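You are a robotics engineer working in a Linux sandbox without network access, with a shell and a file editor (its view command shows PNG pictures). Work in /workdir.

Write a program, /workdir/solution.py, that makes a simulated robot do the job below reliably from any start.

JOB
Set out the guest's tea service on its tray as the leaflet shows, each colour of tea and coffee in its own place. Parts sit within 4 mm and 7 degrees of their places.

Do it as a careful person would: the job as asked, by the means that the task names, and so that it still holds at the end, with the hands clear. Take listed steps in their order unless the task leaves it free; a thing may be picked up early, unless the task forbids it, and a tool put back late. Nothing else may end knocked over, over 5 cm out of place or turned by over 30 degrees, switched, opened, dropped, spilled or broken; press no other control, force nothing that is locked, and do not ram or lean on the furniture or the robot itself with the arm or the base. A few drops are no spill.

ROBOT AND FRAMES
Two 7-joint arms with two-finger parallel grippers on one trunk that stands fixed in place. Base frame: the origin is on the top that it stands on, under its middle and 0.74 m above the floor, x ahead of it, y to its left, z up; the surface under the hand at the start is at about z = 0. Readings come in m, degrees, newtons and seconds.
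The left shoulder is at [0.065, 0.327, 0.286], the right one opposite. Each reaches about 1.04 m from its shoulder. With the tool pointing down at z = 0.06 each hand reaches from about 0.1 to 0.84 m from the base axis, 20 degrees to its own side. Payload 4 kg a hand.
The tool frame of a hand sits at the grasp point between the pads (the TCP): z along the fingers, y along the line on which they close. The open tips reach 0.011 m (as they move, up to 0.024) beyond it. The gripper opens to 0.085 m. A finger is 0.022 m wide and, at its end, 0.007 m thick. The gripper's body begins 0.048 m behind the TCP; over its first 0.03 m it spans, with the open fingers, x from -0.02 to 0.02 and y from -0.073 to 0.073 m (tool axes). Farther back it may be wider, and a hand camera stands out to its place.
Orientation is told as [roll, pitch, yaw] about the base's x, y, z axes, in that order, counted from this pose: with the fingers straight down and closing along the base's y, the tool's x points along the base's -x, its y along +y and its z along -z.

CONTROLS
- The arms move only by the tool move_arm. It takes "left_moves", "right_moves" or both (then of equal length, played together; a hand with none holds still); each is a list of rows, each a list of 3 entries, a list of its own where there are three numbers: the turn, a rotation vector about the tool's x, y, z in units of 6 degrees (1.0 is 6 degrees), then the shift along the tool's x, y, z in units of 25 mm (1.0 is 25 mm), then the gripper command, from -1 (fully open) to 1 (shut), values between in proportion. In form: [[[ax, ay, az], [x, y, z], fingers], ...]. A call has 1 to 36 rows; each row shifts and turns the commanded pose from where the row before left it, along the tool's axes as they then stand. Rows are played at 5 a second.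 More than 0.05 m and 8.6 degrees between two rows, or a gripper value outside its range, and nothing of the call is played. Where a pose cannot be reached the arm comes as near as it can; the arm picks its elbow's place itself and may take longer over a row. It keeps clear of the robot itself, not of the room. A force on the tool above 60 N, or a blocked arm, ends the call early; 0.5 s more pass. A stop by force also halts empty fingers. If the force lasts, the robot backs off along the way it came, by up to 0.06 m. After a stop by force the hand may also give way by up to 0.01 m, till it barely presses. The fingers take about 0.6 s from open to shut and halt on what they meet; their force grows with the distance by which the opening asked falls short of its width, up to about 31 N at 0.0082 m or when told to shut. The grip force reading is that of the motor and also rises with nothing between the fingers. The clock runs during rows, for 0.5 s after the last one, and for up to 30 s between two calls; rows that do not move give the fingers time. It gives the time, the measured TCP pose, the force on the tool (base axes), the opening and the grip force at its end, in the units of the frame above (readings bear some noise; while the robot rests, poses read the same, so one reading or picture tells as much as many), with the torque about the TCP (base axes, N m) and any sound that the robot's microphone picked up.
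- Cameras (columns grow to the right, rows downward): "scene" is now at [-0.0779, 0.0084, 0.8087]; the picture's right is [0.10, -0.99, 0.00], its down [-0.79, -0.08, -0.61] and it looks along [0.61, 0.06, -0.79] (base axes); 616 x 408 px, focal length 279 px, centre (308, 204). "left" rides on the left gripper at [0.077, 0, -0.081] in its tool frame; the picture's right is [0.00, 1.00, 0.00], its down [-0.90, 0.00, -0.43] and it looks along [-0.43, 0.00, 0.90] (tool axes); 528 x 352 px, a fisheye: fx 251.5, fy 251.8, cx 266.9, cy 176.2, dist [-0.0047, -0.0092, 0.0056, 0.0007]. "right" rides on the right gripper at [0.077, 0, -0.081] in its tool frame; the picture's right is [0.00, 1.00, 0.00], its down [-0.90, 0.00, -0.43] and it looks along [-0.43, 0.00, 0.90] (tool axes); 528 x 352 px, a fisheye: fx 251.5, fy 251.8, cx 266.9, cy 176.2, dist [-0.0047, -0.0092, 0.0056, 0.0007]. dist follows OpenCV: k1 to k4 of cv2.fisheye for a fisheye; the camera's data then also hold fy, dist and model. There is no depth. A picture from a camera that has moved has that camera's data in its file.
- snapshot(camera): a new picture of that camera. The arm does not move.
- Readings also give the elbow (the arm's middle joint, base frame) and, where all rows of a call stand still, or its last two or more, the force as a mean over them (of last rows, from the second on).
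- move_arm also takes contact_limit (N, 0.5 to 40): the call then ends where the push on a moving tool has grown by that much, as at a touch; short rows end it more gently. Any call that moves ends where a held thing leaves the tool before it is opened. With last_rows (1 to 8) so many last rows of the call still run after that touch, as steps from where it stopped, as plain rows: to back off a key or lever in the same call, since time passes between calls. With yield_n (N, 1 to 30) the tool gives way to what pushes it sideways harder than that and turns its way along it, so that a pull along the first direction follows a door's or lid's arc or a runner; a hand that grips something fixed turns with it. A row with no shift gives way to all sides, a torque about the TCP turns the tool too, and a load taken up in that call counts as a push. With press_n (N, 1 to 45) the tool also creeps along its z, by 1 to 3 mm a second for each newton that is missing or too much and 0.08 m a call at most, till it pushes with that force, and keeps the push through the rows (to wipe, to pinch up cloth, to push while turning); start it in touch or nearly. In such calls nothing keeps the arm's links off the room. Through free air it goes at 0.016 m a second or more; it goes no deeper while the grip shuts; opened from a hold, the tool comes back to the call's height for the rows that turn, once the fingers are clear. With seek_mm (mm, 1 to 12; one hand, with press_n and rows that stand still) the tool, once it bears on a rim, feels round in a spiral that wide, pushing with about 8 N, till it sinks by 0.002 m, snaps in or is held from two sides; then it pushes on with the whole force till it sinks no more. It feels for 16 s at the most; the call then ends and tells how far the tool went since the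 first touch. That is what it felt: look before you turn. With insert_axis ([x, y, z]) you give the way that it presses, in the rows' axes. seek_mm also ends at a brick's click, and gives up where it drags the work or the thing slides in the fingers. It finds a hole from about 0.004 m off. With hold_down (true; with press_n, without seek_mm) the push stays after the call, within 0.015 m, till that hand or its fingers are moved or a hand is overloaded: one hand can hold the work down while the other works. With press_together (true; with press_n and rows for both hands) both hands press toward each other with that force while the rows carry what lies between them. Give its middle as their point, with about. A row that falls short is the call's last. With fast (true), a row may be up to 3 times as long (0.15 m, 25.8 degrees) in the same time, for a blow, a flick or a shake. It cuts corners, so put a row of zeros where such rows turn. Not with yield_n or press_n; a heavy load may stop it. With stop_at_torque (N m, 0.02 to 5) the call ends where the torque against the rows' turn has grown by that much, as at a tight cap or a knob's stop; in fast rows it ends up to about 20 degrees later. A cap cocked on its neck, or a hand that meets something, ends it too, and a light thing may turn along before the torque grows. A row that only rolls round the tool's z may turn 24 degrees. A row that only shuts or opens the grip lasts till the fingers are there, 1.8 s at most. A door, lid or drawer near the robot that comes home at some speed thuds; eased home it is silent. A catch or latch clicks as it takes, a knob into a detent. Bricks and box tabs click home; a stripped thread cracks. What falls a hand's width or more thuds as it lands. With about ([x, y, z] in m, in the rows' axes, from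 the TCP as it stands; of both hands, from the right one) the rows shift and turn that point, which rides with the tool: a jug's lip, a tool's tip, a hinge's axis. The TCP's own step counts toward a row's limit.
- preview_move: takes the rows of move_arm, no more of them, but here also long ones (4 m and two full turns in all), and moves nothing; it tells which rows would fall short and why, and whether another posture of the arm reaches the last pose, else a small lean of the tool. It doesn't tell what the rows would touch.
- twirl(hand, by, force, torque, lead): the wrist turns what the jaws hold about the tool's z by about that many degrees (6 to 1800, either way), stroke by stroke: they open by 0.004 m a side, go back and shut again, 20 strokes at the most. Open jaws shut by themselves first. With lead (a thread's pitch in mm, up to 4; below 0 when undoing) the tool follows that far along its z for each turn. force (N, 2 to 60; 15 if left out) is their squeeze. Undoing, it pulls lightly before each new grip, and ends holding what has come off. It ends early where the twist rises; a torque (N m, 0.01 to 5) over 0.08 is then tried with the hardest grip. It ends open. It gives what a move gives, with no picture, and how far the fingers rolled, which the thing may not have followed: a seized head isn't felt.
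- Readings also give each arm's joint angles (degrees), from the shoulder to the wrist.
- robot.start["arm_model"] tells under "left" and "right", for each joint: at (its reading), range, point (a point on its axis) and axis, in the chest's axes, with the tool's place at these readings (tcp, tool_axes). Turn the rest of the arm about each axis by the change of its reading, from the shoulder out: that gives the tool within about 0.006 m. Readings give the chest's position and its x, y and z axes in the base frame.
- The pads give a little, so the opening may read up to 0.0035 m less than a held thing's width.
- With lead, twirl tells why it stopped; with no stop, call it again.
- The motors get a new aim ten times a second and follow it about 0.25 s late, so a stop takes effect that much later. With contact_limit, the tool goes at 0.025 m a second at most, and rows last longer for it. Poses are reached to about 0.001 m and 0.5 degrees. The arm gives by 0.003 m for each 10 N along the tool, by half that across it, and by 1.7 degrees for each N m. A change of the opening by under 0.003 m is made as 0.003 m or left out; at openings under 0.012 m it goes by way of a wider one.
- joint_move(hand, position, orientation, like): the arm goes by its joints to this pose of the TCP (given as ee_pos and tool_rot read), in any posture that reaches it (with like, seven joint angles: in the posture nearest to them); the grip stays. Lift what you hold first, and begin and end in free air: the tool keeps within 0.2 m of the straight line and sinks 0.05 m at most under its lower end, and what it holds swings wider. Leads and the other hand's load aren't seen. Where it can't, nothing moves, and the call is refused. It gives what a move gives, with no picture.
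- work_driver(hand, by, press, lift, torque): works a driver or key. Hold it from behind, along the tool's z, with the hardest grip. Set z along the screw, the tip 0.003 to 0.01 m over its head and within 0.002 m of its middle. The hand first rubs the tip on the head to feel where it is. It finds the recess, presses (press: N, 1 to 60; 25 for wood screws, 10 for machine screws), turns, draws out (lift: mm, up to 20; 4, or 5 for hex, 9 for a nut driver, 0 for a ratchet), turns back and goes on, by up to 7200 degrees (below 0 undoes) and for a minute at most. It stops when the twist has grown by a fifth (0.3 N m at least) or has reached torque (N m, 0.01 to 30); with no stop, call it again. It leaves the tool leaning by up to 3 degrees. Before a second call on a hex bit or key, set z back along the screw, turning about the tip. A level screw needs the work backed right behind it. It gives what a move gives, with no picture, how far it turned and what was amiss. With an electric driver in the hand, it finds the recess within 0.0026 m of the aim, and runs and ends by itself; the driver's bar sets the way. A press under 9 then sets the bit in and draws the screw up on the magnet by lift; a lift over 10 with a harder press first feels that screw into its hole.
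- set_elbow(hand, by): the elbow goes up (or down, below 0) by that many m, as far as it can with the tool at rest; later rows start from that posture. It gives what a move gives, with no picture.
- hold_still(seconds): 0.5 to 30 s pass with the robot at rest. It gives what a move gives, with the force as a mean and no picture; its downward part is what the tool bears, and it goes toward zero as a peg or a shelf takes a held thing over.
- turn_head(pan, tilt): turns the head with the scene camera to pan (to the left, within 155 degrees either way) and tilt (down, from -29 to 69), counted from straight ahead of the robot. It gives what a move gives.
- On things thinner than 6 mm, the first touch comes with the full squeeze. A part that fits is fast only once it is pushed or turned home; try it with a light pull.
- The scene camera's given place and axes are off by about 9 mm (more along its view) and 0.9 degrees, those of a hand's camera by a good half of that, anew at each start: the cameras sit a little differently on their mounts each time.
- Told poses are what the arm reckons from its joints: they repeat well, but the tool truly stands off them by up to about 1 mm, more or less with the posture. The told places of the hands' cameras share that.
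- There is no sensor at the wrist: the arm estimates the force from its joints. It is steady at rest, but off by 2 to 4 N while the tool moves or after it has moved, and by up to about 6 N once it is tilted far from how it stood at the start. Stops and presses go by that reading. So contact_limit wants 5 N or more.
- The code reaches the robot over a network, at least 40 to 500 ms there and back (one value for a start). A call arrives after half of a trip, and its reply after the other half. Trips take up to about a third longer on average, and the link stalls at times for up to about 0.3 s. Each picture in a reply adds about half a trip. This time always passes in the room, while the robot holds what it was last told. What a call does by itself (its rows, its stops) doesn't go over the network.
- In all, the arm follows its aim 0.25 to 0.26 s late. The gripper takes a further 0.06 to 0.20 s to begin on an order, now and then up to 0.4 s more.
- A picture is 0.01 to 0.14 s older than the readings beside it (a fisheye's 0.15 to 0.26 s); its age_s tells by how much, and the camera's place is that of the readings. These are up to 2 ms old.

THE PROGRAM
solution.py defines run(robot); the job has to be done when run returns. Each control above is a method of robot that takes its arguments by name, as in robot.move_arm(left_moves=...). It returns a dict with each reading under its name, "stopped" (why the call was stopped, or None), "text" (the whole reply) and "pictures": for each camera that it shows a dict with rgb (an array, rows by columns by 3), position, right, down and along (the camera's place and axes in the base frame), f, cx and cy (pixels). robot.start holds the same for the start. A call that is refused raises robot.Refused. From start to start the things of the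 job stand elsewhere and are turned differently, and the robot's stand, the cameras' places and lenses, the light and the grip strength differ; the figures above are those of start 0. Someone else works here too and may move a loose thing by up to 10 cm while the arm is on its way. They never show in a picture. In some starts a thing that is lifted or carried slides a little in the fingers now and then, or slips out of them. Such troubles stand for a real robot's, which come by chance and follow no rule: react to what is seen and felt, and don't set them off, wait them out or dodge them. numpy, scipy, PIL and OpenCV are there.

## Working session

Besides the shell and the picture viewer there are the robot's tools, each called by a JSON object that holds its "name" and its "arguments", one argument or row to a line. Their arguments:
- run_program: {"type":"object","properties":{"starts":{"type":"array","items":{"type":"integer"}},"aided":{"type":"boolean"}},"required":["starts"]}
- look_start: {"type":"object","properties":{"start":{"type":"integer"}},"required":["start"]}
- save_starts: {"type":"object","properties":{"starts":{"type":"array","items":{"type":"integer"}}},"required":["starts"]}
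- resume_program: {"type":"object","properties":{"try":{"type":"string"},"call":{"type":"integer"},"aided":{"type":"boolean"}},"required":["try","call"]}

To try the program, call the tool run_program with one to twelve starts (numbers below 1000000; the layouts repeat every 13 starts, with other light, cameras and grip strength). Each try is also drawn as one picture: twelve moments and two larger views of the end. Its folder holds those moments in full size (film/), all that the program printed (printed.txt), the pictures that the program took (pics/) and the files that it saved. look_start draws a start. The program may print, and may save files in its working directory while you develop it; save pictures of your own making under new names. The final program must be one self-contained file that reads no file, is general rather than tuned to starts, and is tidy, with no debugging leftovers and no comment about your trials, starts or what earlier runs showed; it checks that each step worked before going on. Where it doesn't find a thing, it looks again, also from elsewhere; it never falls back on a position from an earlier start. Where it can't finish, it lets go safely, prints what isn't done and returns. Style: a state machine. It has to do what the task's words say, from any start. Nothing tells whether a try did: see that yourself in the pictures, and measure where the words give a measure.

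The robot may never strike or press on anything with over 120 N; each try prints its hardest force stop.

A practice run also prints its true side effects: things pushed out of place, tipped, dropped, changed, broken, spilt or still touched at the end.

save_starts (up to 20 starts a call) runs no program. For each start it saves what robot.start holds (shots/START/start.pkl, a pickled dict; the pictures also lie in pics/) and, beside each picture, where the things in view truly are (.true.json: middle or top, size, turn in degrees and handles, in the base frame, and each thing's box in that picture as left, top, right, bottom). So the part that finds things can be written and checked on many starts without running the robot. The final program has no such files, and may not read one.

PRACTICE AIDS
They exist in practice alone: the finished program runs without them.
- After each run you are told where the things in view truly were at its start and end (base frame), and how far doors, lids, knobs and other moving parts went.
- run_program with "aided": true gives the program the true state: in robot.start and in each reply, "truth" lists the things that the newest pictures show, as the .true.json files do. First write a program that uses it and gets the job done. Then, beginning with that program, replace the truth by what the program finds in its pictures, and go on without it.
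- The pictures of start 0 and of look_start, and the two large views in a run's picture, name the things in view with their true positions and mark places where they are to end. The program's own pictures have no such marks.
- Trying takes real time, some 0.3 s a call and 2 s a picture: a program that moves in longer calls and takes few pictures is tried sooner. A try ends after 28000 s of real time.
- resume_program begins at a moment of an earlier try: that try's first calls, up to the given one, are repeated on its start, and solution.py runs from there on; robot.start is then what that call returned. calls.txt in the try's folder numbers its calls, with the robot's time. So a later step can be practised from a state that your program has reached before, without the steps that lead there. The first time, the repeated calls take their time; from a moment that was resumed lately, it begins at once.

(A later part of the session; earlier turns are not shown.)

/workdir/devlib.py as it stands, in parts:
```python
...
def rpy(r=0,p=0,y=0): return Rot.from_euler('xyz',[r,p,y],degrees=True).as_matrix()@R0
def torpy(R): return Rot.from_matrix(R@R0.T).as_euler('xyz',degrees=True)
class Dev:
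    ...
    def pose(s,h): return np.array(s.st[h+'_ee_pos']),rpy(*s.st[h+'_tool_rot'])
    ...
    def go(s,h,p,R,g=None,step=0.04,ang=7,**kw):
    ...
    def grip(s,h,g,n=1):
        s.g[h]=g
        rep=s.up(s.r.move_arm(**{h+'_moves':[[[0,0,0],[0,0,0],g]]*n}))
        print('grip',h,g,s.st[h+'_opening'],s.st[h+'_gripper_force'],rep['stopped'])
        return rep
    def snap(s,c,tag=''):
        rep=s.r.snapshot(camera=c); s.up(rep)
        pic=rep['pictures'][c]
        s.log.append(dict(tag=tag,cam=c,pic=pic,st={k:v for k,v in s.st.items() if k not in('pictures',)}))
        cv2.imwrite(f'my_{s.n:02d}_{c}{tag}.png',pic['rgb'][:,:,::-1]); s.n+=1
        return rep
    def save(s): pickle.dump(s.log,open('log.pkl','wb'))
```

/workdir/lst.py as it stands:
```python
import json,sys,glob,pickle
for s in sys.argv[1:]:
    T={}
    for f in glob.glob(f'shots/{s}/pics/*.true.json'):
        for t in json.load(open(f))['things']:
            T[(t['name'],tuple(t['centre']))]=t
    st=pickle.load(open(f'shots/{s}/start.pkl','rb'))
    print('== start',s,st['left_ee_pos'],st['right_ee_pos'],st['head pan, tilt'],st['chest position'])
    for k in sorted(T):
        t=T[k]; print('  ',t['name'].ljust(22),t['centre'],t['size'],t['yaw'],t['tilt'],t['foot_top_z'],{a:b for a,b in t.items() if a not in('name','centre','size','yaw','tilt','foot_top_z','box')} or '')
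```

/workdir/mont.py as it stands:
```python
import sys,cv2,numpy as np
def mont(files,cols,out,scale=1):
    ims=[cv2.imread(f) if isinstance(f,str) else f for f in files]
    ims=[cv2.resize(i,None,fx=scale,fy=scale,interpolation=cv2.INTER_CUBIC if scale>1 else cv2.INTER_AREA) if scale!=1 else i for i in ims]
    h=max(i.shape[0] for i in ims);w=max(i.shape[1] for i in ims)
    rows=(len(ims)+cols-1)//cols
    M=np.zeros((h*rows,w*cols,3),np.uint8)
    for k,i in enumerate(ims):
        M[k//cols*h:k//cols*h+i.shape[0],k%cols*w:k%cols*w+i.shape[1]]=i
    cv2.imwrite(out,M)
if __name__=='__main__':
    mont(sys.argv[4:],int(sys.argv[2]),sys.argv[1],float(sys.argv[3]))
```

{"name": "run_program", "arguments": {
  "starts": [0],
  "aided": true
}}

```text
start 0: the program ran to its end; ended at 13 s after 17 calls; force stops 0; side effects: none; picture: runs/003_start0/film.png
truly, at the start (base frame, m): tea tray middle [0.53, 0.065, 0.017], turned 90.0 degrees; saucer middle [0.449, -0.299, 0.019], turned 93.0 degrees; coffee cup middle [0.694, -0.305, 0.037], turned -148.0 degrees; small water bottle middle [0.419, -0.179, 0.075], turned 93.0 degrees; saucer middle [0.575, -0.292, 0.019], turned 93.0 degrees; coffee cup middle [0.671, -0.188, 0.037], turned 93.0 degrees; small water bottle middle [0.518, -0.172, 0.075], turned 151.0 degrees; welcome card middle [0.584, -0.174, 0.052], turned 93.0 degrees; lower divider middle [0.42, 0.323, 0.025], turned 90.0 degrees; upper divider middle [0.48, 0.323, 0.029], turned 90.0 degrees; breakfast tea carton middle [0.548, 0.363, 0.034], turned 90.0 degrees; mint tea carton middle [0.464, 0.461, 0.034], turned -153.0 degrees; camomile tea carton middle [0.548, 0.291, 0.034], turned 90.0 degrees; berry tea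 carton middle [0.548, 0.435, 0.034], turned 90.0 degrees; coffee capsule middle [0.699, 0.491, 0.014], turned -117.0 degrees; coffee capsule middle [0.613, 0.363, 0.023], turned 90.0 degrees
truly, at the end (base frame, m): tea tray middle [0.53, 0.065, 0.017], turned 90.0 degrees; saucer middle [0.449, -0.299, 0.019], turned 93.0 degrees; coffee cup middle [0.694, -0.305, 0.037], turned -148.0 degrees; small water bottle middle [0.419, -0.179, 0.075], turned 93.0 degrees; saucer middle [0.575, -0.292, 0.019], turned 93.0 degrees; coffee cup middle [0.671, -0.188, 0.037], turned 93.0 degrees; small water bottle middle [0.518, -0.172, 0.075], turned 151.0 degrees; welcome card middle [0.584, -0.174, 0.052], turned 93.0 degrees; lower divider middle [0.42, 0.323, 0.025], turned 90.0 degrees; upper divider middle [0.48, 0.323, 0.029], turned 90.0 degrees; breakfast tea carton middle [0.548, 0.363, 0.034], turned 90.0 degrees; mint tea carton middle [0.464, 0.461, 0.034], turned -153.0 degrees; camomile tea carton middle [0.548, 0.291, 0.034], turned 90.0 degrees; berry tea carton middle [0.548, 0.435, 0.034], turned 90.0 degrees; coffee capsule middle [0.699, 0.491, 0.014], turned -117.0 degrees; coffee capsule middle [0.613, 0.363, 0.023], turned 90.0 degrees
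: 2.6
left_ee_pos: [0.421, 0.5495, 0.3506]
left_tool_rot: [0.1, -0.1, 0.1]
left_contact_force: [0.2, -0.2, -0.6]
left_torque: [0.08, 0.08, -0.1]
left_opening: 0.0852
left_gripper_force: 0.0
left_joint angles: [102.1, -50.2, 73.3, 82.4, 50.6, 107.6, 163.0]
left_elbow: [0.1369, 0.64, 0.5601]
right_ee_pos: [0.3674, -0.0798, 0.3275]
right_tool_rot: [0.0, 0.0, 0.1]
right_contact_force: [-0.1, 0.1, -0.1]
right_torque: [-0.04, 0.0, -0.01]
right_opening: 0.0852
right_gripper_force: 0.0
right_joint angles: [26.3, 12.9, -16.1, 88.6, 3.6, 79.0, 137.4]
right_elbow: [0.1449, -0.294, 0.696]
left joints allow a turn about the tool's z of: [20.0, -360.0]
chest position: [0.0001, 0.0, 0.2859]
chest axes: [[1.0, 0.0, 0.0], [0.0, 1.0, 0.0], [0.0, 0.0, 1.0]]
head pan, tilt: [5.8, 52.4]
dict_keys(['stopped', 'text', 'clock', 'left_ee_pos', 'left_tool_rot', 'left_contact_force', 'left_torque', 'left_opening', 'left_gripper_force', 'left_joint angles', 'left_elbow', 'right_ee_pos', 'right_tool_rot', 'right_contact_force', 'right_torque', 'right_opening', 'right_gripper_force', 'right_joint angles', 'right_elbow', "left joints allow a turn about the tool's z of", 'chest position', 'chest axes', 'head pan, tilt', 'truth', 'pictures'])
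go right [0.52 0.   0.33] err mm [-0.4 -0.7  0.1] deg [-0.1  0.2  0.1] None [29.4, 37.8, -14.5, 49.6, 8.8, 93.7, 139.6] [] F [2.4, 2.1, 0.7] t 4.2
taken
go right [ 0.5  -0.02  0.22] err mm [11.3 11.6 67.1] deg [  0.27 -37.1   -0.37] None [25.4, 55.6, -17.5, 27.0, 0.3, 116.8, 142.1] [] F [0.2, 1.9, 1.0] t 6.1
go right [ 0.4  -0.08  0.24] err mm [105.1  67.4  44.2] deg [  0.43 -40.    -0.43] None [23.7, 56.2, -22.5, 28.0, 2.7, 117.3, 140.9] [] F [1.3, 0.2, 0.3] t 7.2
go right [ 0.42 -0.08  0.16] err mm [ 74.9  58.9 110. ] deg [  0.61 -35.5   -0.4 ] None [20.9, 57.9, -28.4, 30.5, 4.6, 117.6, 139.6] [] F [1.0, 0.8, 0.2] t 8.4
go right [0.4  0.03 0.24] err mm [ 91.2 -50.2  28.7] deg [  0.75 -34.6   -0.83] None [20.6, 58.0, -28.6, 31.2, 3.8, 117.5, 139.1] [] F [1.0, 1.2, -0.4] t 9.6
go right [0.42 0.03 0.16] err mm [ 68.9 -47.8 103.7] deg [  1.07 -33.5   -0.94] None [20.5, 58.6, -28.9, 31.5, 3.3, 117.3, 139.0] [] F [1.3, 1.4, -0.9] t 10.8
go right [0.4  0.14 0.24] err mm [  87.2 -153.5   24.1] deg [  1.34 -33.    -1.52] None [20.0, 59.2, -31.5, 31.1, 4.3, 117.4, 137.5] [] F [2.4, 1.1, -0.8] t 11.9
go right [0.42 0.14 0.16] err mm [  64.7 -149.8  101.1] deg [  1.34 -32.5   -1.52] None [20.4, 59.6, -31.6, 30.9, 4.1, 117.4, 137.2] [] F [0.6, 1.7, 0.6] t 13.1
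```

```bash
cd /workdir; ls -R runs/003_start0 | head -60; head -c 600 runs/003_start0/printed.txt; echo; cat runs/003_start0/calls.txt | cut -c1-200
```

```text
runs/003_start0:
calls.txt
film
film.png
log.pkl
my_00_right.png
my_01_right.png
my_02_right.png
my_03_right.png
my_04_right.png
my_05_right.png
my_06_right.png
my_07_right.png
pics
printed.txt
solution.py

runs/003_start0/film:
00_0s.png
01_0s.png
02_6s.png
03_6s.png
04_6s.png
05_6s.png
06_12s.png
07_12s.png
08_12s.png
09_12s.png
10_13s.png
11_13s.png

runs/003_start0/pics:
000_left.json
000_left.png
000_right.json
000_right.png
000_scene.json
000_scene.png
003_right.json
003_right.png
006_right.json
006_right.png
008_right.json
008_right.png
010_right.json
010_right.png
012_right.json
012_right.png
014_right.json
014_right.png
017_right.json
017_right.png
019_right.json
019_right.png
/workdir/runs/003_start0 ['.link', 'solution.py', 'printed.txt', 'pics'] 3.13.15 (main, Aug  5 2026, 12:25:43) [GCC 15.3.0] 2
[{'name': 'tea tray', 'centre': [0.53, 0.065, 0.017], 'size': [0.34, 0.26, 0.034], 'yaw': 90.0, 'tilt': 0, 'foot_top_z': [0.0, 0.034]}, {'name': 'saucer', 'centre': [0.449, -0.299, 0.019], 'size': [0.104, 0.104, 0.02], 'yaw': 93.0, 'tilt': 0, 'foot_top_z': [0.009, 0.029]}, {'name': 'coffee cup', 'centre': [0.694, -0.305, 0.037], 'size': [0.074, 0.057, 0.056], 'yaw': -148.0, 'tilt': 0, 'foot_top_z': [0.009, 0.065]}, {'name': 'small water bottle', 'centre': [0.419, -0.179
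1 2.6 s move_arm
2 4.2 s move_arm
3 4.4 s snapshot
4 6.1 s move_arm
5 6.3 s snapshot
6 7.2 s move_arm
7 7.4 s snapshot
8 8.4 s move_arm
9 8.7 s snapshot
10 9.6 s move_arm
11 9.8 s snapshot
12 10.8 s move_arm
13 10.9 s snapshot
14 11.9 s move_arm
15 12.1 s snapshot
16 13.1 s move_arm
17 13.3 s snapshot
```

View /workdir/runs/003_start0/film.png

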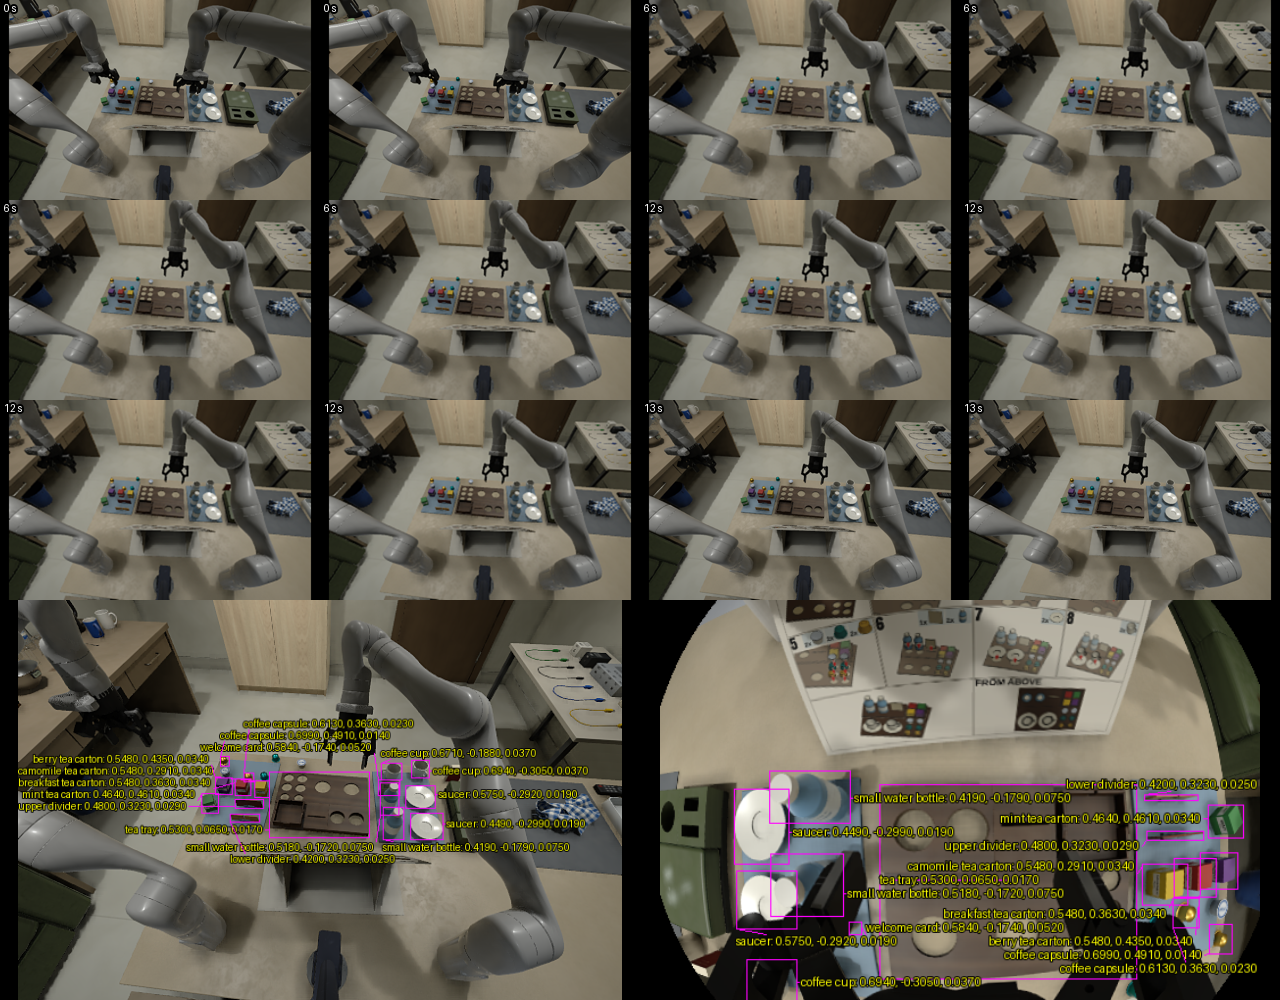

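```bash
cd /workdir; cat > kin.py <<'E'
class Kin:
    def __init__(s,m,chest):
        s.q0=np.radians(m['at']); s.lim=np.radians(m['range'])
        s.pt=np.array(m['point'])+chest; s.ax=np.array(m['axis']); s.ax/=np.linalg.norm(s.ax,axis=1)[:,None]
        s.tcp=np.array(m['tcp'])+chest; s.R=Rot.from_matrix(np.array(m['tool_axes']).T).as_matrix()
    def fk(s,q):
        R=np.eye(3);t=np.zeros(3);P=[];A=[]
        for i in range(7):
            P.append(R@s.pt[i]+t);A.append(R@s.ax[i])
            Ri=cv2.Rodrigues(s.ax[i]*(q[i]-s.q0[i]))[0]
            t=t+R@(s.pt[i]-Ri@s.pt[i]);R=R@Ri
        return R@s.tcp+t,R@s.R,np.array(P),np.array(A)
    def ik(s,p,R,q,it=60):
        q=np.array(q,float)
        for k in range(it):
            a,B,P,A=s.fk(q)
            e=np.r_[p-a,0.3*cv2.Rodrigues(R@B.T)[0].ravel()]
            if np.linalg.norm(e)<2e-4: return q,True
            J=np.r_[np.cross(A,a-P).T,0.3*A.T]
            for _ in range(3):
                dq=J.T@np.linalg.solve(J@J.T+1e-4*np.eye(6),e)
                bad=((q<=s.lim[:,0]+.021)&(dq<0))|((q>=s.lim[:,1]-.021)&(dq>0))
                if not bad.any(): break
                J[:,bad]=0
            dq*=min(1,0.3/max(1e-9,abs(dq).max()))
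            q=np.clip(q+dq,s.lim[:,0]+.02,s.lim[:,1]-.02)
        return q,False
E
cat > t.py <<'E'
exec(open('devlib.py').read()); exec(open('kin.py').read())
for S in (0,1,2,4,5,6,8,9,10,11,12):
    st=pickle.load(open(f'shots/{S}/start.pkl','rb')); print(S,st['left_joint angles'],st['right_joint angles'])
st=pickle.load(open('shots/0/start.pkl','rb'))
K={h:Kin(st['arm_model'][h],np.array(st['chest position'])) for h in('left','right')}
L=pickle.load(open('runs/003_start0/log.pkl','rb'))
for l in L[:3]:
  for h in K:
    p,R,_,_=K[h].fk(np.radians(l['st'][h+'_joint angles'])); print(h,np.round((p-l['st'][h+'_ee_pos'])*1000,1),torpy(R).round(1),l['st'][h+'_tool_rot'])
for pit in (10,20,30,35,45):
  for y in (-0.08,0.06,0.2):
    R=Rot.from_euler('y',pit,degrees=True).as_matrix()@rpy(0,0,180)
    q,ok=K['right'].ik(np.array([0.33,y,0.2]),R,np.radians([26,12,-16,88,3,79,-40])); print(pit,y,ok,np.degrees(q).round())
E
python3 t.py
```

```text
0 [118.0, -42.9, 78.0, 103.0, 41.9, 88.4, 134.5] [26.3, 12.8, -16.0, 88.6, 3.6, 79.0, 137.4]
1 [-29.4, 22.5, 16.5, 84.1, -6.5, 74.3, -133.6] [50.2, 25.2, -0.4, 70.6, 0.2, 84.1, 129.6]
2 [30.8, 12.0, 60.4, 100.4, -10.8, 74.1, -148.0] [48.1, 22.6, 1.0, 80.3, -0.4, 77.1, 132.9]
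4 [-17.6, 17.6, 28.1, 78.5, -8.2, 85.8, -134.9] [-40.7, 36.2, -66.5, 91.0, 34.0, 75.6, 149.3]
5 [-2.4, 29.2, 37.0, 77.0, -17.4, 79.5, -140.9] [-40.7, 33.4, -66.7, 86.3, 30.9, 80.5, 152.3]
6 [-15.7, 15.3, 22.8, 90.9, -6.1, 74.9, -140.8] [-41.2, 37.3, -68.4, 91.0, 35.3, 76.5, 148.0]
8 [-0.8, 20.7, 39.0, 86.3, -13.2, 77.6, -139.1] [50.0, 25.5, 0.3, 77.3, -0.2, 77.3, 130.3]
9 [3.8, 10.4, 30.2, 96.6, -5.3, 74.6, -152.5] [49.0, 24.5, 0.0, 78.5, 0.0, 77.0, 131.0]
10 [-8.9, 5.7, 25.1, 96.7, -2.5, 78.2, -145.6] [-33.2, 29.0, -49.6, 91.2, 23.1, 70.4, 159.2]
11 [-5.8, 15.4, -34.1, 97.9, 9.2, 69.4, 149.5] [-8.1, 18.2, -44.3, 86.0, 12.8, 81.0, 143.2]
12 [16.2, 17.5, 55.1, 89.5, -14.5, 80.6, -140.0] [55.3, 27.1, 5.8, 62.8, -2.7, 90.3, 129.8]
left [-0.1 -0.3  0. ] [ 0.  -0.1  0.1] [0.1, -0.2, 0.1]
right [ 0.2 -0.4 -0.2] [-0.1  0.2  0. ] [-0.1, 0.2, 0.1]
left [-0.1 -0.4  0. ] [ 0.  -0.1  0.1] [0.0, -0.1, 0.1]
right [0.  0.4 0.5] [ 0.4 22.8 -0.1] [0.4, 22.9, -0.1]
left [-0.1 -0.4  0.1] [ 0.  -0.1  0.1] [0.0, -0.1, 0.1]
right [0.  0.5 0.5] [ 0.6 24.9  0.1] [0.6, 25.0, 0.0]
10 -0.08 True [ 26.  22. -16. 103.  -1.  64. -41.]
10 0.06 True [ 38.  34. -20.  83.   3.  70. -56.]
10 0.2 True [ 51.  50. -20.  53.   6.  84. -65.]
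20 -0.08 True [ 23.  28. -15.  96.  -5.  73. -35.]
20 0.06 True [ 35.  39. -20.  77.  -3.  79. -51.]
20 0.2 True [ 48.  55. -21.  44.  -1.  92. -61.]
30 -0.08 True [ 21.  34. -14.  90.  -9.  82. -32.]
30 0.06 True [ 33.  45. -19.  70.  -9.  87. -47.]
30 0.2 True [ 46.  62. -21.  34.  -7. 102. -59.]
35 -0.08 True [ 20.  37. -14.  86. -10.  87. -31.]
35 0.06 True [ 32.  48. -19.  66. -11.  92. -46.]
35 0.2 True [ 45.  66. -21.  28. -10. 108. -59.]
45 -0.08 True [ 19.  44. -14.  80. -13.  96. -29.]
45 0.06 True [ 30.  54. -19.  59. -16. 100. -45.]
45 0.2 False [ 42.  75. -44.  17.   3. 116. -65.]
```

```bash
cd /workdir; cat > e1.py <<'E'
def run(robot):
    d=Dev(robot)
    d.go('left',[0.42,0.55,0.35],rpy(0,0,0))
    d.go('right',[0.45,0.0,0.3],rpy(0,0,0))
    d.go('right',[0.45,0.0,0.3],rpy(0,0,90))
    d.go('right',[0.45,0.0,0.3],rpy(0,0,179))
    R=Rot.from_euler('y',33,degrees=True).as_matrix()@rpy(0,0,179)
    d.go('right',[0.36,0.05,0.24],R); d.snap('right')
    n=np.array([.87,0,.5]); up=np.array([-.5,0,.87]); b=np.array([0.35,0,0])
    for s,ys in ((0.225,(-0.08,0.02,0.11,0.18)),(0.14,(0.18,0.11,0.02,-0.08)),(0.06,(-0.02,0.14))):
        for y in ys:
            cam=b+up*s+n*0.15+[0,y,0]
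            d.go('right',cam-R@[0.077,0,-0.081],R); d.snap('right')
    d.save()
E
cat devlib.py e1.py > solution.py
```

```text
(no output)
```

{"name": "run_program", "arguments": {
  "starts": [0]
}}

```text
start 0: the program ran to its end; ended at 22 s after 26 calls; force stops 0; side effects: none; picture: runs/004_start0/film.png
truly, at the start (base frame, m): tea tray middle [0.53, 0.065, 0.017], turned 90.0 degrees; saucer middle [0.449, -0.299, 0.019], turned 93.0 degrees; coffee cup middle [0.694, -0.305, 0.037], turned -148.0 degrees; small water bottle middle [0.419, -0.179, 0.075], turned 93.0 degrees; saucer middle [0.575, -0.292, 0.019], turned 93.0 degrees; coffee cup middle [0.671, -0.188, 0.037], turned 93.0 degrees; small water bottle middle [0.518, -0.172, 0.075], turned 151.0 degrees; welcome card middle [0.584, -0.174, 0.052], turned 93.0 degrees; lower divider middle [0.42, 0.323, 0.025], turned 90.0 degrees; upper divider middle [0.48, 0.323, 0.029], turned 90.0 degrees; breakfast tea carton middle [0.548, 0.363, 0.034], turned 90.0 degrees; mint tea carton middle [0.464, 0.461, 0.034], turned -153.0 degrees; camomile tea carton middle [0.548, 0.291, 0.034], turned 90.0 degrees; berry tea carton middle [0.548, 0.435, 0.034], turned 90.0 degrees; coffee capsule middle [0.699, 0.491, 0.014], turned -117.0 degrees; coffee capsule middle [0.613, 0.363, 0.023], turned 90.0 degrees
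truly, at the end (base frame, m): tea tray middle [0.53, 0.065, 0.017], turned 90.0 degrees; saucer middle [0.449, -0.299, 0.019], turned 93.0 degrees; coffee cup middle [0.694, -0.305, 0.037], turned -148.0 degrees; small water bottle middle [0.419, -0.179, 0.075], turned 93.0 degrees; saucer middle [0.575, -0.292, 0.019], turned 93.0 degrees; coffee cup middle [0.671, -0.188, 0.037], turned 93.0 degrees; small water bottle middle [0.518, -0.172, 0.075], turned 151.0 degrees; welcome card middle [0.584, -0.174, 0.052], turned 93.0 degrees; lower divider middle [0.42, 0.323, 0.025], turned 90.0 degrees; upper divider middle [0.48, 0.323, 0.029], turned 90.0 degrees; breakfast tea carton middle [0.548, 0.363, 0.034], turned 90.0 degrees; mint tea carton middle [0.464, 0.461, 0.034], turned -153.0 degrees; camomile tea carton middle [0.548, 0.291, 0.034], turned 90.0 degrees; berry tea carton middle [0.548, 0.435, 0.034], turned 90.0 degrees; coffee capsule middle [0.699, 0.491, 0.014], turned -117.0 degrees; coffee capsule middle [0.613, 0.363, 0.023], turned 90.0 degrees
go left [0.42 0.55 0.35] err mm [ 0.9 -0.7  0.7] deg [ 0.1 -0.1  0.1] None [102.1, -50.2, 73.3, 82.4, 50.6, 107.6, 163.0] [] F [0.1, -0.2, -0.5] t 2.6
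go right [0.45 0.   0.3 ] err mm [ 0.1 -0.2  1.1] deg [0.1 0.  0.1] None [31.1, 29.4, -15.8, 69.6, 7.7, 82.0, 134.1] [] F [1.2, 0.5, 0.7] t 4.6
go right [0.45 0.   0.3 ] err mm [-1.5  0.2 -1.4] deg [-0.01 -0.1  -6.8 ] None [10.2, 66.6, -111.8, 69.1, 73.8, 117.4, 175.3] [] F [2.0, -0.9, 0.4] t 8.9
go right [0.45 0.   0.3 ] err mm [-2.3  0.1 -1.4] deg [ 7.00e-02 -8.00e-02 -9.53e+01] None [10.2, 66.6, -111.8, 69.3, 73.7, 117.4, 175.6] [] F [1.3, -1.1, -0.7] t 9.8
go right [0.36 0.05 0.24] err mm [ 86.4 -49.8  57.1] deg [-26.81 -24.66 -91.99] None [9.7, 66.9, -112.2, 70.2, 73.5, 116.9, 175.6] [] F [0.8, -1.1, -2.0] t 10.6
go right [ 0.2593 -0.0787  0.2447] err mm [183.5  77.5  51.3] deg [-26.18 -24.38 -91.09] None [9.5, 67.7, -113.7, 71.6, 74.0, 117.3, 175.4] [] F [1.2, -0.1, -1.6] t 11.8
go right [0.2593 0.0213 0.2447] err mm [179.3 -22.1  50. ] deg [-25.57 -24.09 -90.18] None [9.2, 67.9, -114.1, 72.6, 73.6, 116.8, 175.4] [] F [0.9, -0.2, -0.3] t 12.9
go right [0.2593 0.1113 0.2447] err mm [ 175.7 -110.6   48.6] deg [-25.49 -23.55 -89.08] None [9.4, 68.7, -115.5, 73.1, 74.0, 117.4, 175.5] [] F [0.8, 1.5, 0.1] t 14.0
go right [0.2593 0.1813 0.2447] err mm [ 173.6 -179.2   47.9] deg [-25.38 -23.61 -88.69] None [9.6, 68.8, -115.4, 73.3, 73.8, 117.2, 175.5] [] F [-0.4, 1.6, -0.3] t 15.2
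go right [0.3018 0.1813 0.1708] err mm [ 129.1 -177.8  120.9] deg [-24.84 -23.16 -88.27] None [9.7, 69.5, -116.6, 74.0, 74.5, 117.5, 175.2] [] F [-1.2, 2.4, 0.5] t 16.3
go right [0.3018 0.1113 0.1708] err mm [ 126.5 -106.9  119.1] deg [-24.36 -22.95 -87.75] None [9.5, 69.7, -116.8, 74.8, 74.3, 117.0, 175.2] [] F [-0.2, 3.0, 0.2] t 17.4
go right [0.3018 0.0213 0.1708] err mm [124.3 -17.3 117.6] deg [-24.15 -23.08 -86.97] None [9.4, 69.9, -116.9, 75.4, 74.1, 116.9, 175.5] [] F [0.1, 2.1, -0.4] t 18.6
go right [ 0.3018 -0.0787  0.1708] err mm [122.3  82.3 116.6] deg [-23.7  -22.7  -86.53] None [9.4, 70.8, -118.3, 76.3, 74.8, 117.5, 175.1] [] F [-0.2, 0.8, -0.6] t 19.7
go right [ 0.3418 -0.0187  0.1012] err mm [ 80.6  22.1 184. ] deg [-23.94 -22.39 -85.89] None [9.4, 71.0, -118.3, 76.4, 74.4, 117.4, 175.4] [] F [1.5, 0.7, 0.7] t 20.9
go right [0.3418 0.1413 0.1012] err mm [  78.9 -136.4  181.7] deg [-23.43 -22.08 -85.47] None [9.2, 71.4, -118.4, 77.1, 74.4, 116.9, 175.4] [] F [2.2, 0.7, 2.0] t 22.0
```

```bash
cd /workdir; sed -i 's/rpy(0,0,90)/rpy(0,0,-90)/; s/179/-179/g' e1.py
sed -i "s/print('go',h,np.round(p,4).*/e=np.degrees(Rot.from_matrix(Rq@R.T).magnitude())\n        if rep['stopped'] or e>1 or np.linalg.norm(q-p)>0.003 or kw: print('go',h,np.round(p,4),'err',np.round((q-p)*1000,1),round(e,1),rep['stopped'],s.st[h+'_joint angles'],'F',s.st[h+'_contact_force'])/" devlib.py
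cat devlib.py e1.py > solution.py
```

```text
(no output)
```

{"name": "run_program", "arguments": {
  "starts": [0]
}}

```text
start 0: the program ran to its end; ended at 30 s after 26 calls; force stops 0; side effects: none; picture: runs/005_start0/film.png
truly, at the start (base frame, m): tea tray middle [0.53, 0.065, 0.017], turned 90.0 degrees; saucer middle [0.449, -0.299, 0.019], turned 93.0 degrees; coffee cup middle [0.694, -0.305, 0.037], turned -148.0 degrees; small water bottle middle [0.419, -0.179, 0.075], turned 93.0 degrees; saucer middle [0.575, -0.292, 0.019], turned 93.0 degrees; coffee cup middle [0.671, -0.188, 0.037], turned 93.0 degrees; small water bottle middle [0.518, -0.172, 0.075], turned 151.0 degrees; welcome card middle [0.584, -0.174, 0.052], turned 93.0 degrees; lower divider middle [0.42, 0.323, 0.025], turned 90.0 degrees; upper divider middle [0.48, 0.323, 0.029], turned 90.0 degrees; breakfast tea carton middle [0.548, 0.363, 0.034], turned 90.0 degrees; mint tea carton middle [0.464, 0.461, 0.034], turned -153.0 degrees; camomile tea carton middle [0.548, 0.291, 0.034], turned 90.0 degrees; berry tea carton middle [0.548, 0.435, 0.034], turned 90.0 degrees; coffee capsule middle [0.699, 0.491, 0.014], turned -117.0 degrees; coffee capsule middle [0.613, 0.363, 0.023], turned 90.0 degrees
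truly, at the end (base frame, m): tea tray middle [0.53, 0.065, 0.017], turned 90.0 degrees; saucer middle [0.449, -0.299, 0.019], turned 93.0 degrees; coffee cup middle [0.694, -0.305, 0.037], turned -148.0 degrees; small water bottle middle [0.419, -0.179, 0.075], turned 93.0 degrees; saucer middle [0.575, -0.292, 0.019], turned 93.0 degrees; coffee cup middle [0.671, -0.188, 0.037], turned 93.0 degrees; small water bottle middle [0.518, -0.172, 0.075], turned 151.0 degrees; welcome card middle [0.584, -0.174, 0.052], turned 93.0 degrees; lower divider middle [0.42, 0.323, 0.025], turned 90.0 degrees; upper divider middle [0.48, 0.323, 0.029], turned 90.0 degrees; breakfast tea carton middle [0.548, 0.363, 0.034], turned 90.0 degrees; mint tea carton middle [0.464, 0.461, 0.034], turned -153.0 degrees; camomile tea carton middle [0.548, 0.291, 0.034], turned 90.0 degrees; berry tea carton middle [0.548, 0.435, 0.034], turned 90.0 degrees; coffee capsule middle [0.699, 0.491, 0.014], turned -117.0 degrees; coffee capsule middle [0.613, 0.363, 0.023], turned 90.0 degrees
```

```bash
cd /workdir; cat > t.py <<'E'
import cv2,glob
from mont import mont
f=sorted(glob.glob('runs/005_start0/my_*'))
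I=[cv2.imread(x)[::-1,::-1].copy() for x in f]
mont([I[0],I[2],I[3],I[6]],2,'v/a.png',1.7)
E
python3 t.py
```

```text
(no output)
```

View /workdir/v/a.png

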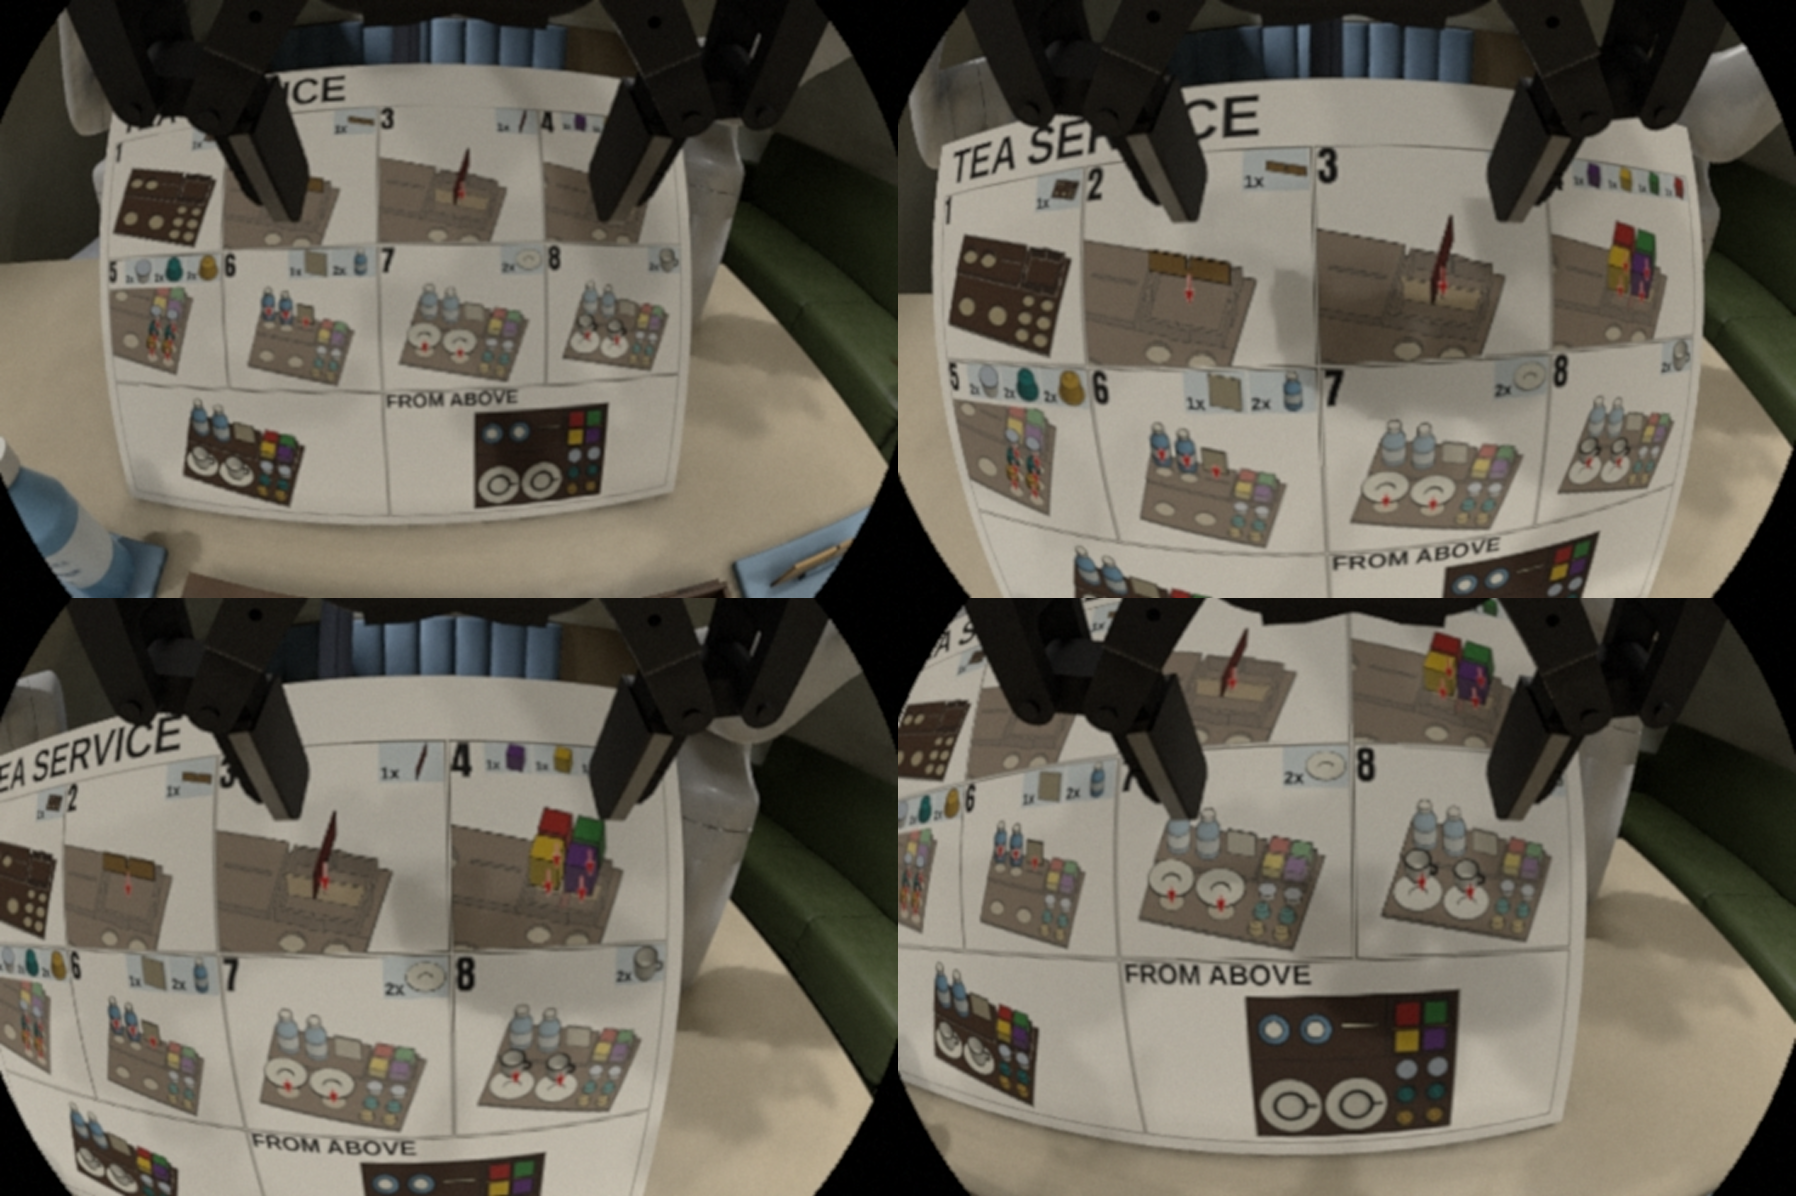

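```bash
cd /workdir; cat > geo.py <<'E'
import numpy as np, cv2
def cam_R(c): return np.array([c['right'],c['down'],c['along']],float)
def project(c,P):
    X=(np.asarray(P,float)-c['position'])@cam_R(c).T
    if c.get('model')=='fisheye':
        r=np.hypot(X[...,0],X[...,1]); th=np.arctan2(r,X[...,2]); k=c['dist']; t2=th*th
        s=th*(1+t2*(k[0]+t2*(k[1]+t2*(k[2]+t2*k[3]))))/np.maximum(r,1e-12)
        return np.stack([c['cx']+c['f']*s*X[...,0],c['cy']+c['fy']*s*X[...,1]],-1)
    return np.stack([c['cx']+c['f']*X[...,0]/X[...,2],c['cy']+c['f']*X[...,1]/X[...,2]],-1)
def rays(c,uv):
    uv=np.asarray(uv,float)
    x=(uv[...,0]-c['cx'])/c['f']; y=(uv[...,1]-c['cy'])/c.get('fy',c['f'])
    if c.get('model')=='fisheye':
        r=np.hypot(x,y); th=r.copy(); k=c['dist']
        for _ in range(6):
            t2=th*th; th=r/(1+t2*(k[0]+t2*(k[1]+t2*(k[2]+t2*k[3]))))
        s=np.sin(th)/np.maximum(r,1e-12); d=np.stack([x*s,y*s,np.cos(th)],-1)
    else:
        d=np.stack([x,y,np.ones_like(x)],-1); d/=np.linalg.norm(d,axis=-1,keepdims=True)
    return d@cam_R(c)
def hit(c,uv,z):
    d=rays(c,uv); p=np.asarray(c['position']); return p+d*((z-p[2])/d[...,2])[...,None]
def plane(c,o,u,v,w,h,res):
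    a=(np.arange(int(w/res))+.5)*res; b=(np.arange(int(h/res))+.5)*res
    P=np.asarray(o)+a[None,:,None]*np.asarray(u)+b[:,None,None]*np.asarray(v)
    m=project(c,P).astype(np.float32)
    return cv2.remap(c['rgb'],m[...,0],m[...,1],cv2.INTER_CUBIC)[:,:,::-1].copy()
def gam(I,g=0.7,k=1.0): return np.clip(255*k*(I/255.)**g,0,255).astype(np.uint8)
E
cat > t.py <<'E'
import pickle,json
from geo import *
from mont import mont
up=np.array([-.5,0,.87])
I=[]
for S in (0,1,2,4,5,6,8,9,10,11,12):
    st=pickle.load(open(f'shots/{S}/start.pkl','rb'))
    T=json.load(open(f'shots/{S}/pics/000_left.true.json'))['things'][0]
    c=st['pictures']['left']
    I.append(gam(plane(c,np.array([0.35,T['centre'][1]+0.0,0])+up*0.1,[0,1,0],-up,0.22,0.1,0.0007)))
mont(I,4,'v/a.png')
L=pickle.load(open('runs/005_start0/log.pkl','rb'))
mont([gam(L[i]['pic']['rgb'][::-1,::-1,::-1][y:y+170,x:x+250]) for i,x,y in((9,110,130),(10,140,130),(8,140,100),(5,140,100))],2,'v/b.png',2.6)
E
python3 t.py
```

```text
(no output)
```

View /workdir/v/a.png

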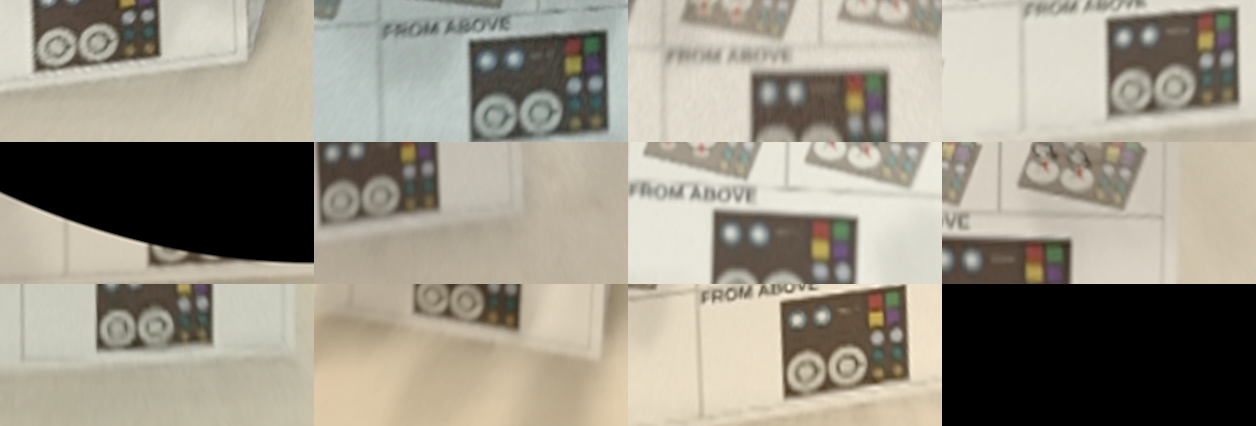

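View /workdir/v/b.png

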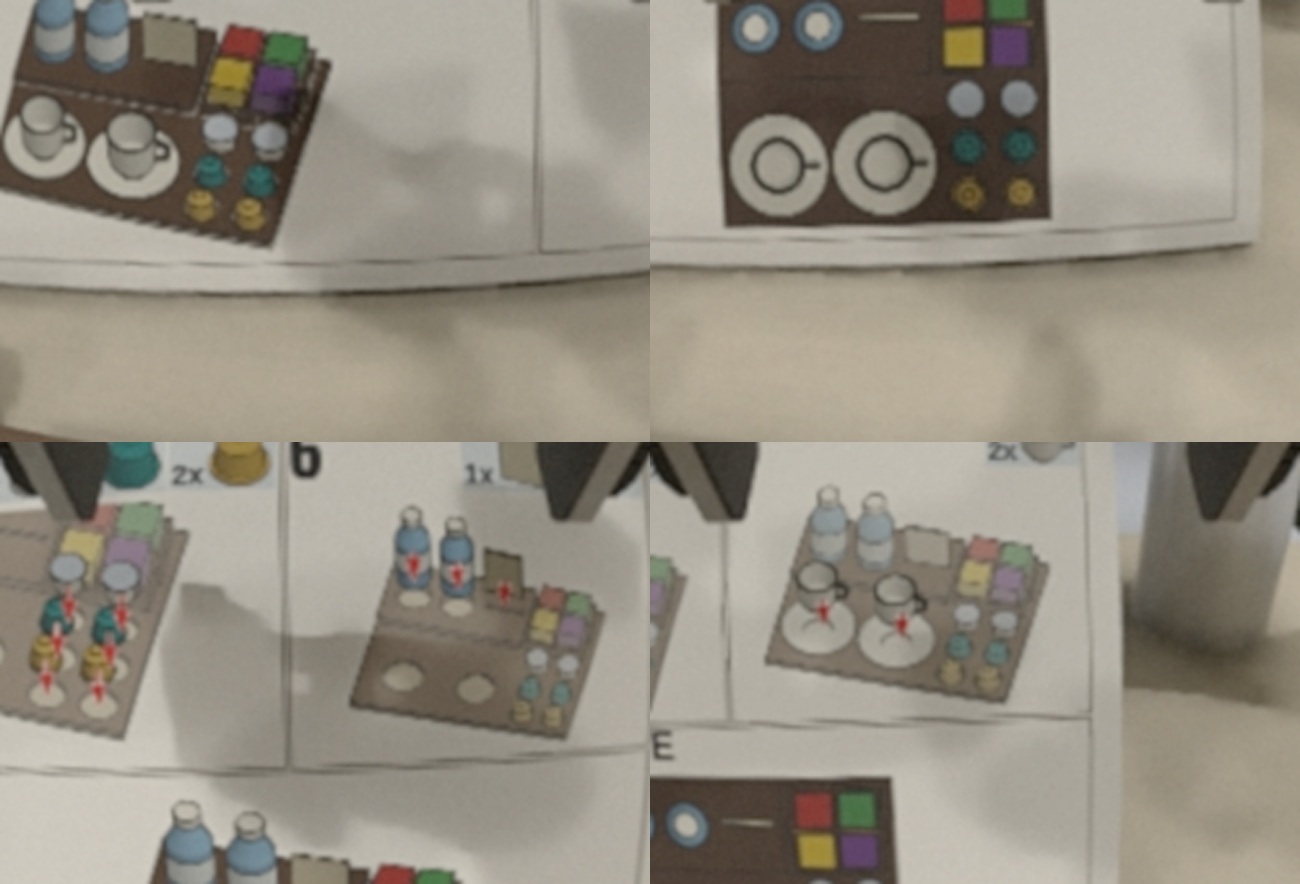

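```bash
cd /workdir
cat > e1.py <<'E'
def look(d,h,t,yaw,el,dist,tag):
    # camera axis through t, el = angle of the axis from vertical
    R=Rot.from_euler('z',yaw,degrees=True).as_matrix()@rpy(0,25.5-el,0)
    al=R@[-.43,0,.903]
    p=np.array(t)-al*dist-R@[0.077,0,-0.081]
    q,_=d.pose(h)
    top=max(p[2],q[2],0.17 if h=='right' else 0.10)
    d.go(h,[q[0],q[1],top],d.pose(h)[1])
    d.go(h,[p[0],p[1],top],R)
    d.go(h,p,R); d.grip(h,-1); d.snap(h,tag)
def run(robot):
    d=Dev(robot); h='left'
    d.go('right',[0.42,-0.35,0.33],rpy(0,0,0))
    for t,yaw,el,dist,tag in [
      ([.53,.065,.01],0,10,.30,'tray'),([.53,.065,.01],-80,15,.30,'tray'),([.53,.065,.01],-160,15,.30,'tray'),
      ([.46,.17,.03],-160,20,.16,'box'),([.46,.17,.03],-90,5,.15,'box'),([.46,.17,.03],-90,45,.15,'box'),([.46,.17,.03],-45,35,.15,'box'),([.46,.17,.03],0,10,.15,'box'),
      ([.46,.06,.02],0,10,.15,'slot'),([.46,.06,.02],-90,35,.15,'slot'),([.46,-.02,.02],-90,25,.16,'bh'),([.6,.03,.01],0,25,.17,'sh'),([.6,.18,.01],0,25,.16,'ch'),([.6,.18,.01],-90,25,.16,'ch'),
      ([.45,.323,.03],-90,25,.15,'div'),([.45,.323,.03],-170,45,.17,'div'),([.45,.323,.03],0,35,.15,'div'),([.48,.323,.03],0,50,.15,'div'),
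      ([.548,.363,.04],0,45,.17,'cart'),([.548,.363,.04],-170,35,.17,'cart'),([.63,.39,.02],-90,45,.15,'caps'),([.69,.29,.02],-90,60,.14,'caps'),([.7,.18,.02],-80,60,.14,'caps'),([.6,.38,.02],0,15,.26,'all'),([.6,.38,.02],-90,15,.26,'all')]:
        look(d,h,t,yaw,el,dist,tag)
    d.go(h,[0.45,0.45,0.3],rpy(0,0,-90)); h='right'
    for t,yaw,el,dist,tag in [
      ([.53,.065,.01],0,15,.30,'tray'),([.53,.065,.01],-80,15,.30,'tray'),([.53,.065,.01],-160,15,.30,'tray'),
      ([.55,-.24,.02],-160,15,.30,'all'),([.55,-.24,.02],-80,15,.30,'all'),([.55,-.24,.02],0,15,.30,'all'),
      ([.45,-.3,.02],0,15,.17,'saucer'),([.45,-.3,.02],0,55,.17,'saucer'),([.69,-.3,.04],-30,45,.17,'cup'),([.69,-.3,.04],-90,20,.17,'cup'),
      ([.6,-.174,.05],-170,40,.2,'card'),([.584,-.174,.05],-90,60,.2,'card'),([.42,-.179,.08],-30,60,.22,'bottle')]:
        look(d,h,t,yaw,el,dist,tag)
    d.save()
E
cat devlib.py e1.py > solution.py
```

```text
(no output)
```

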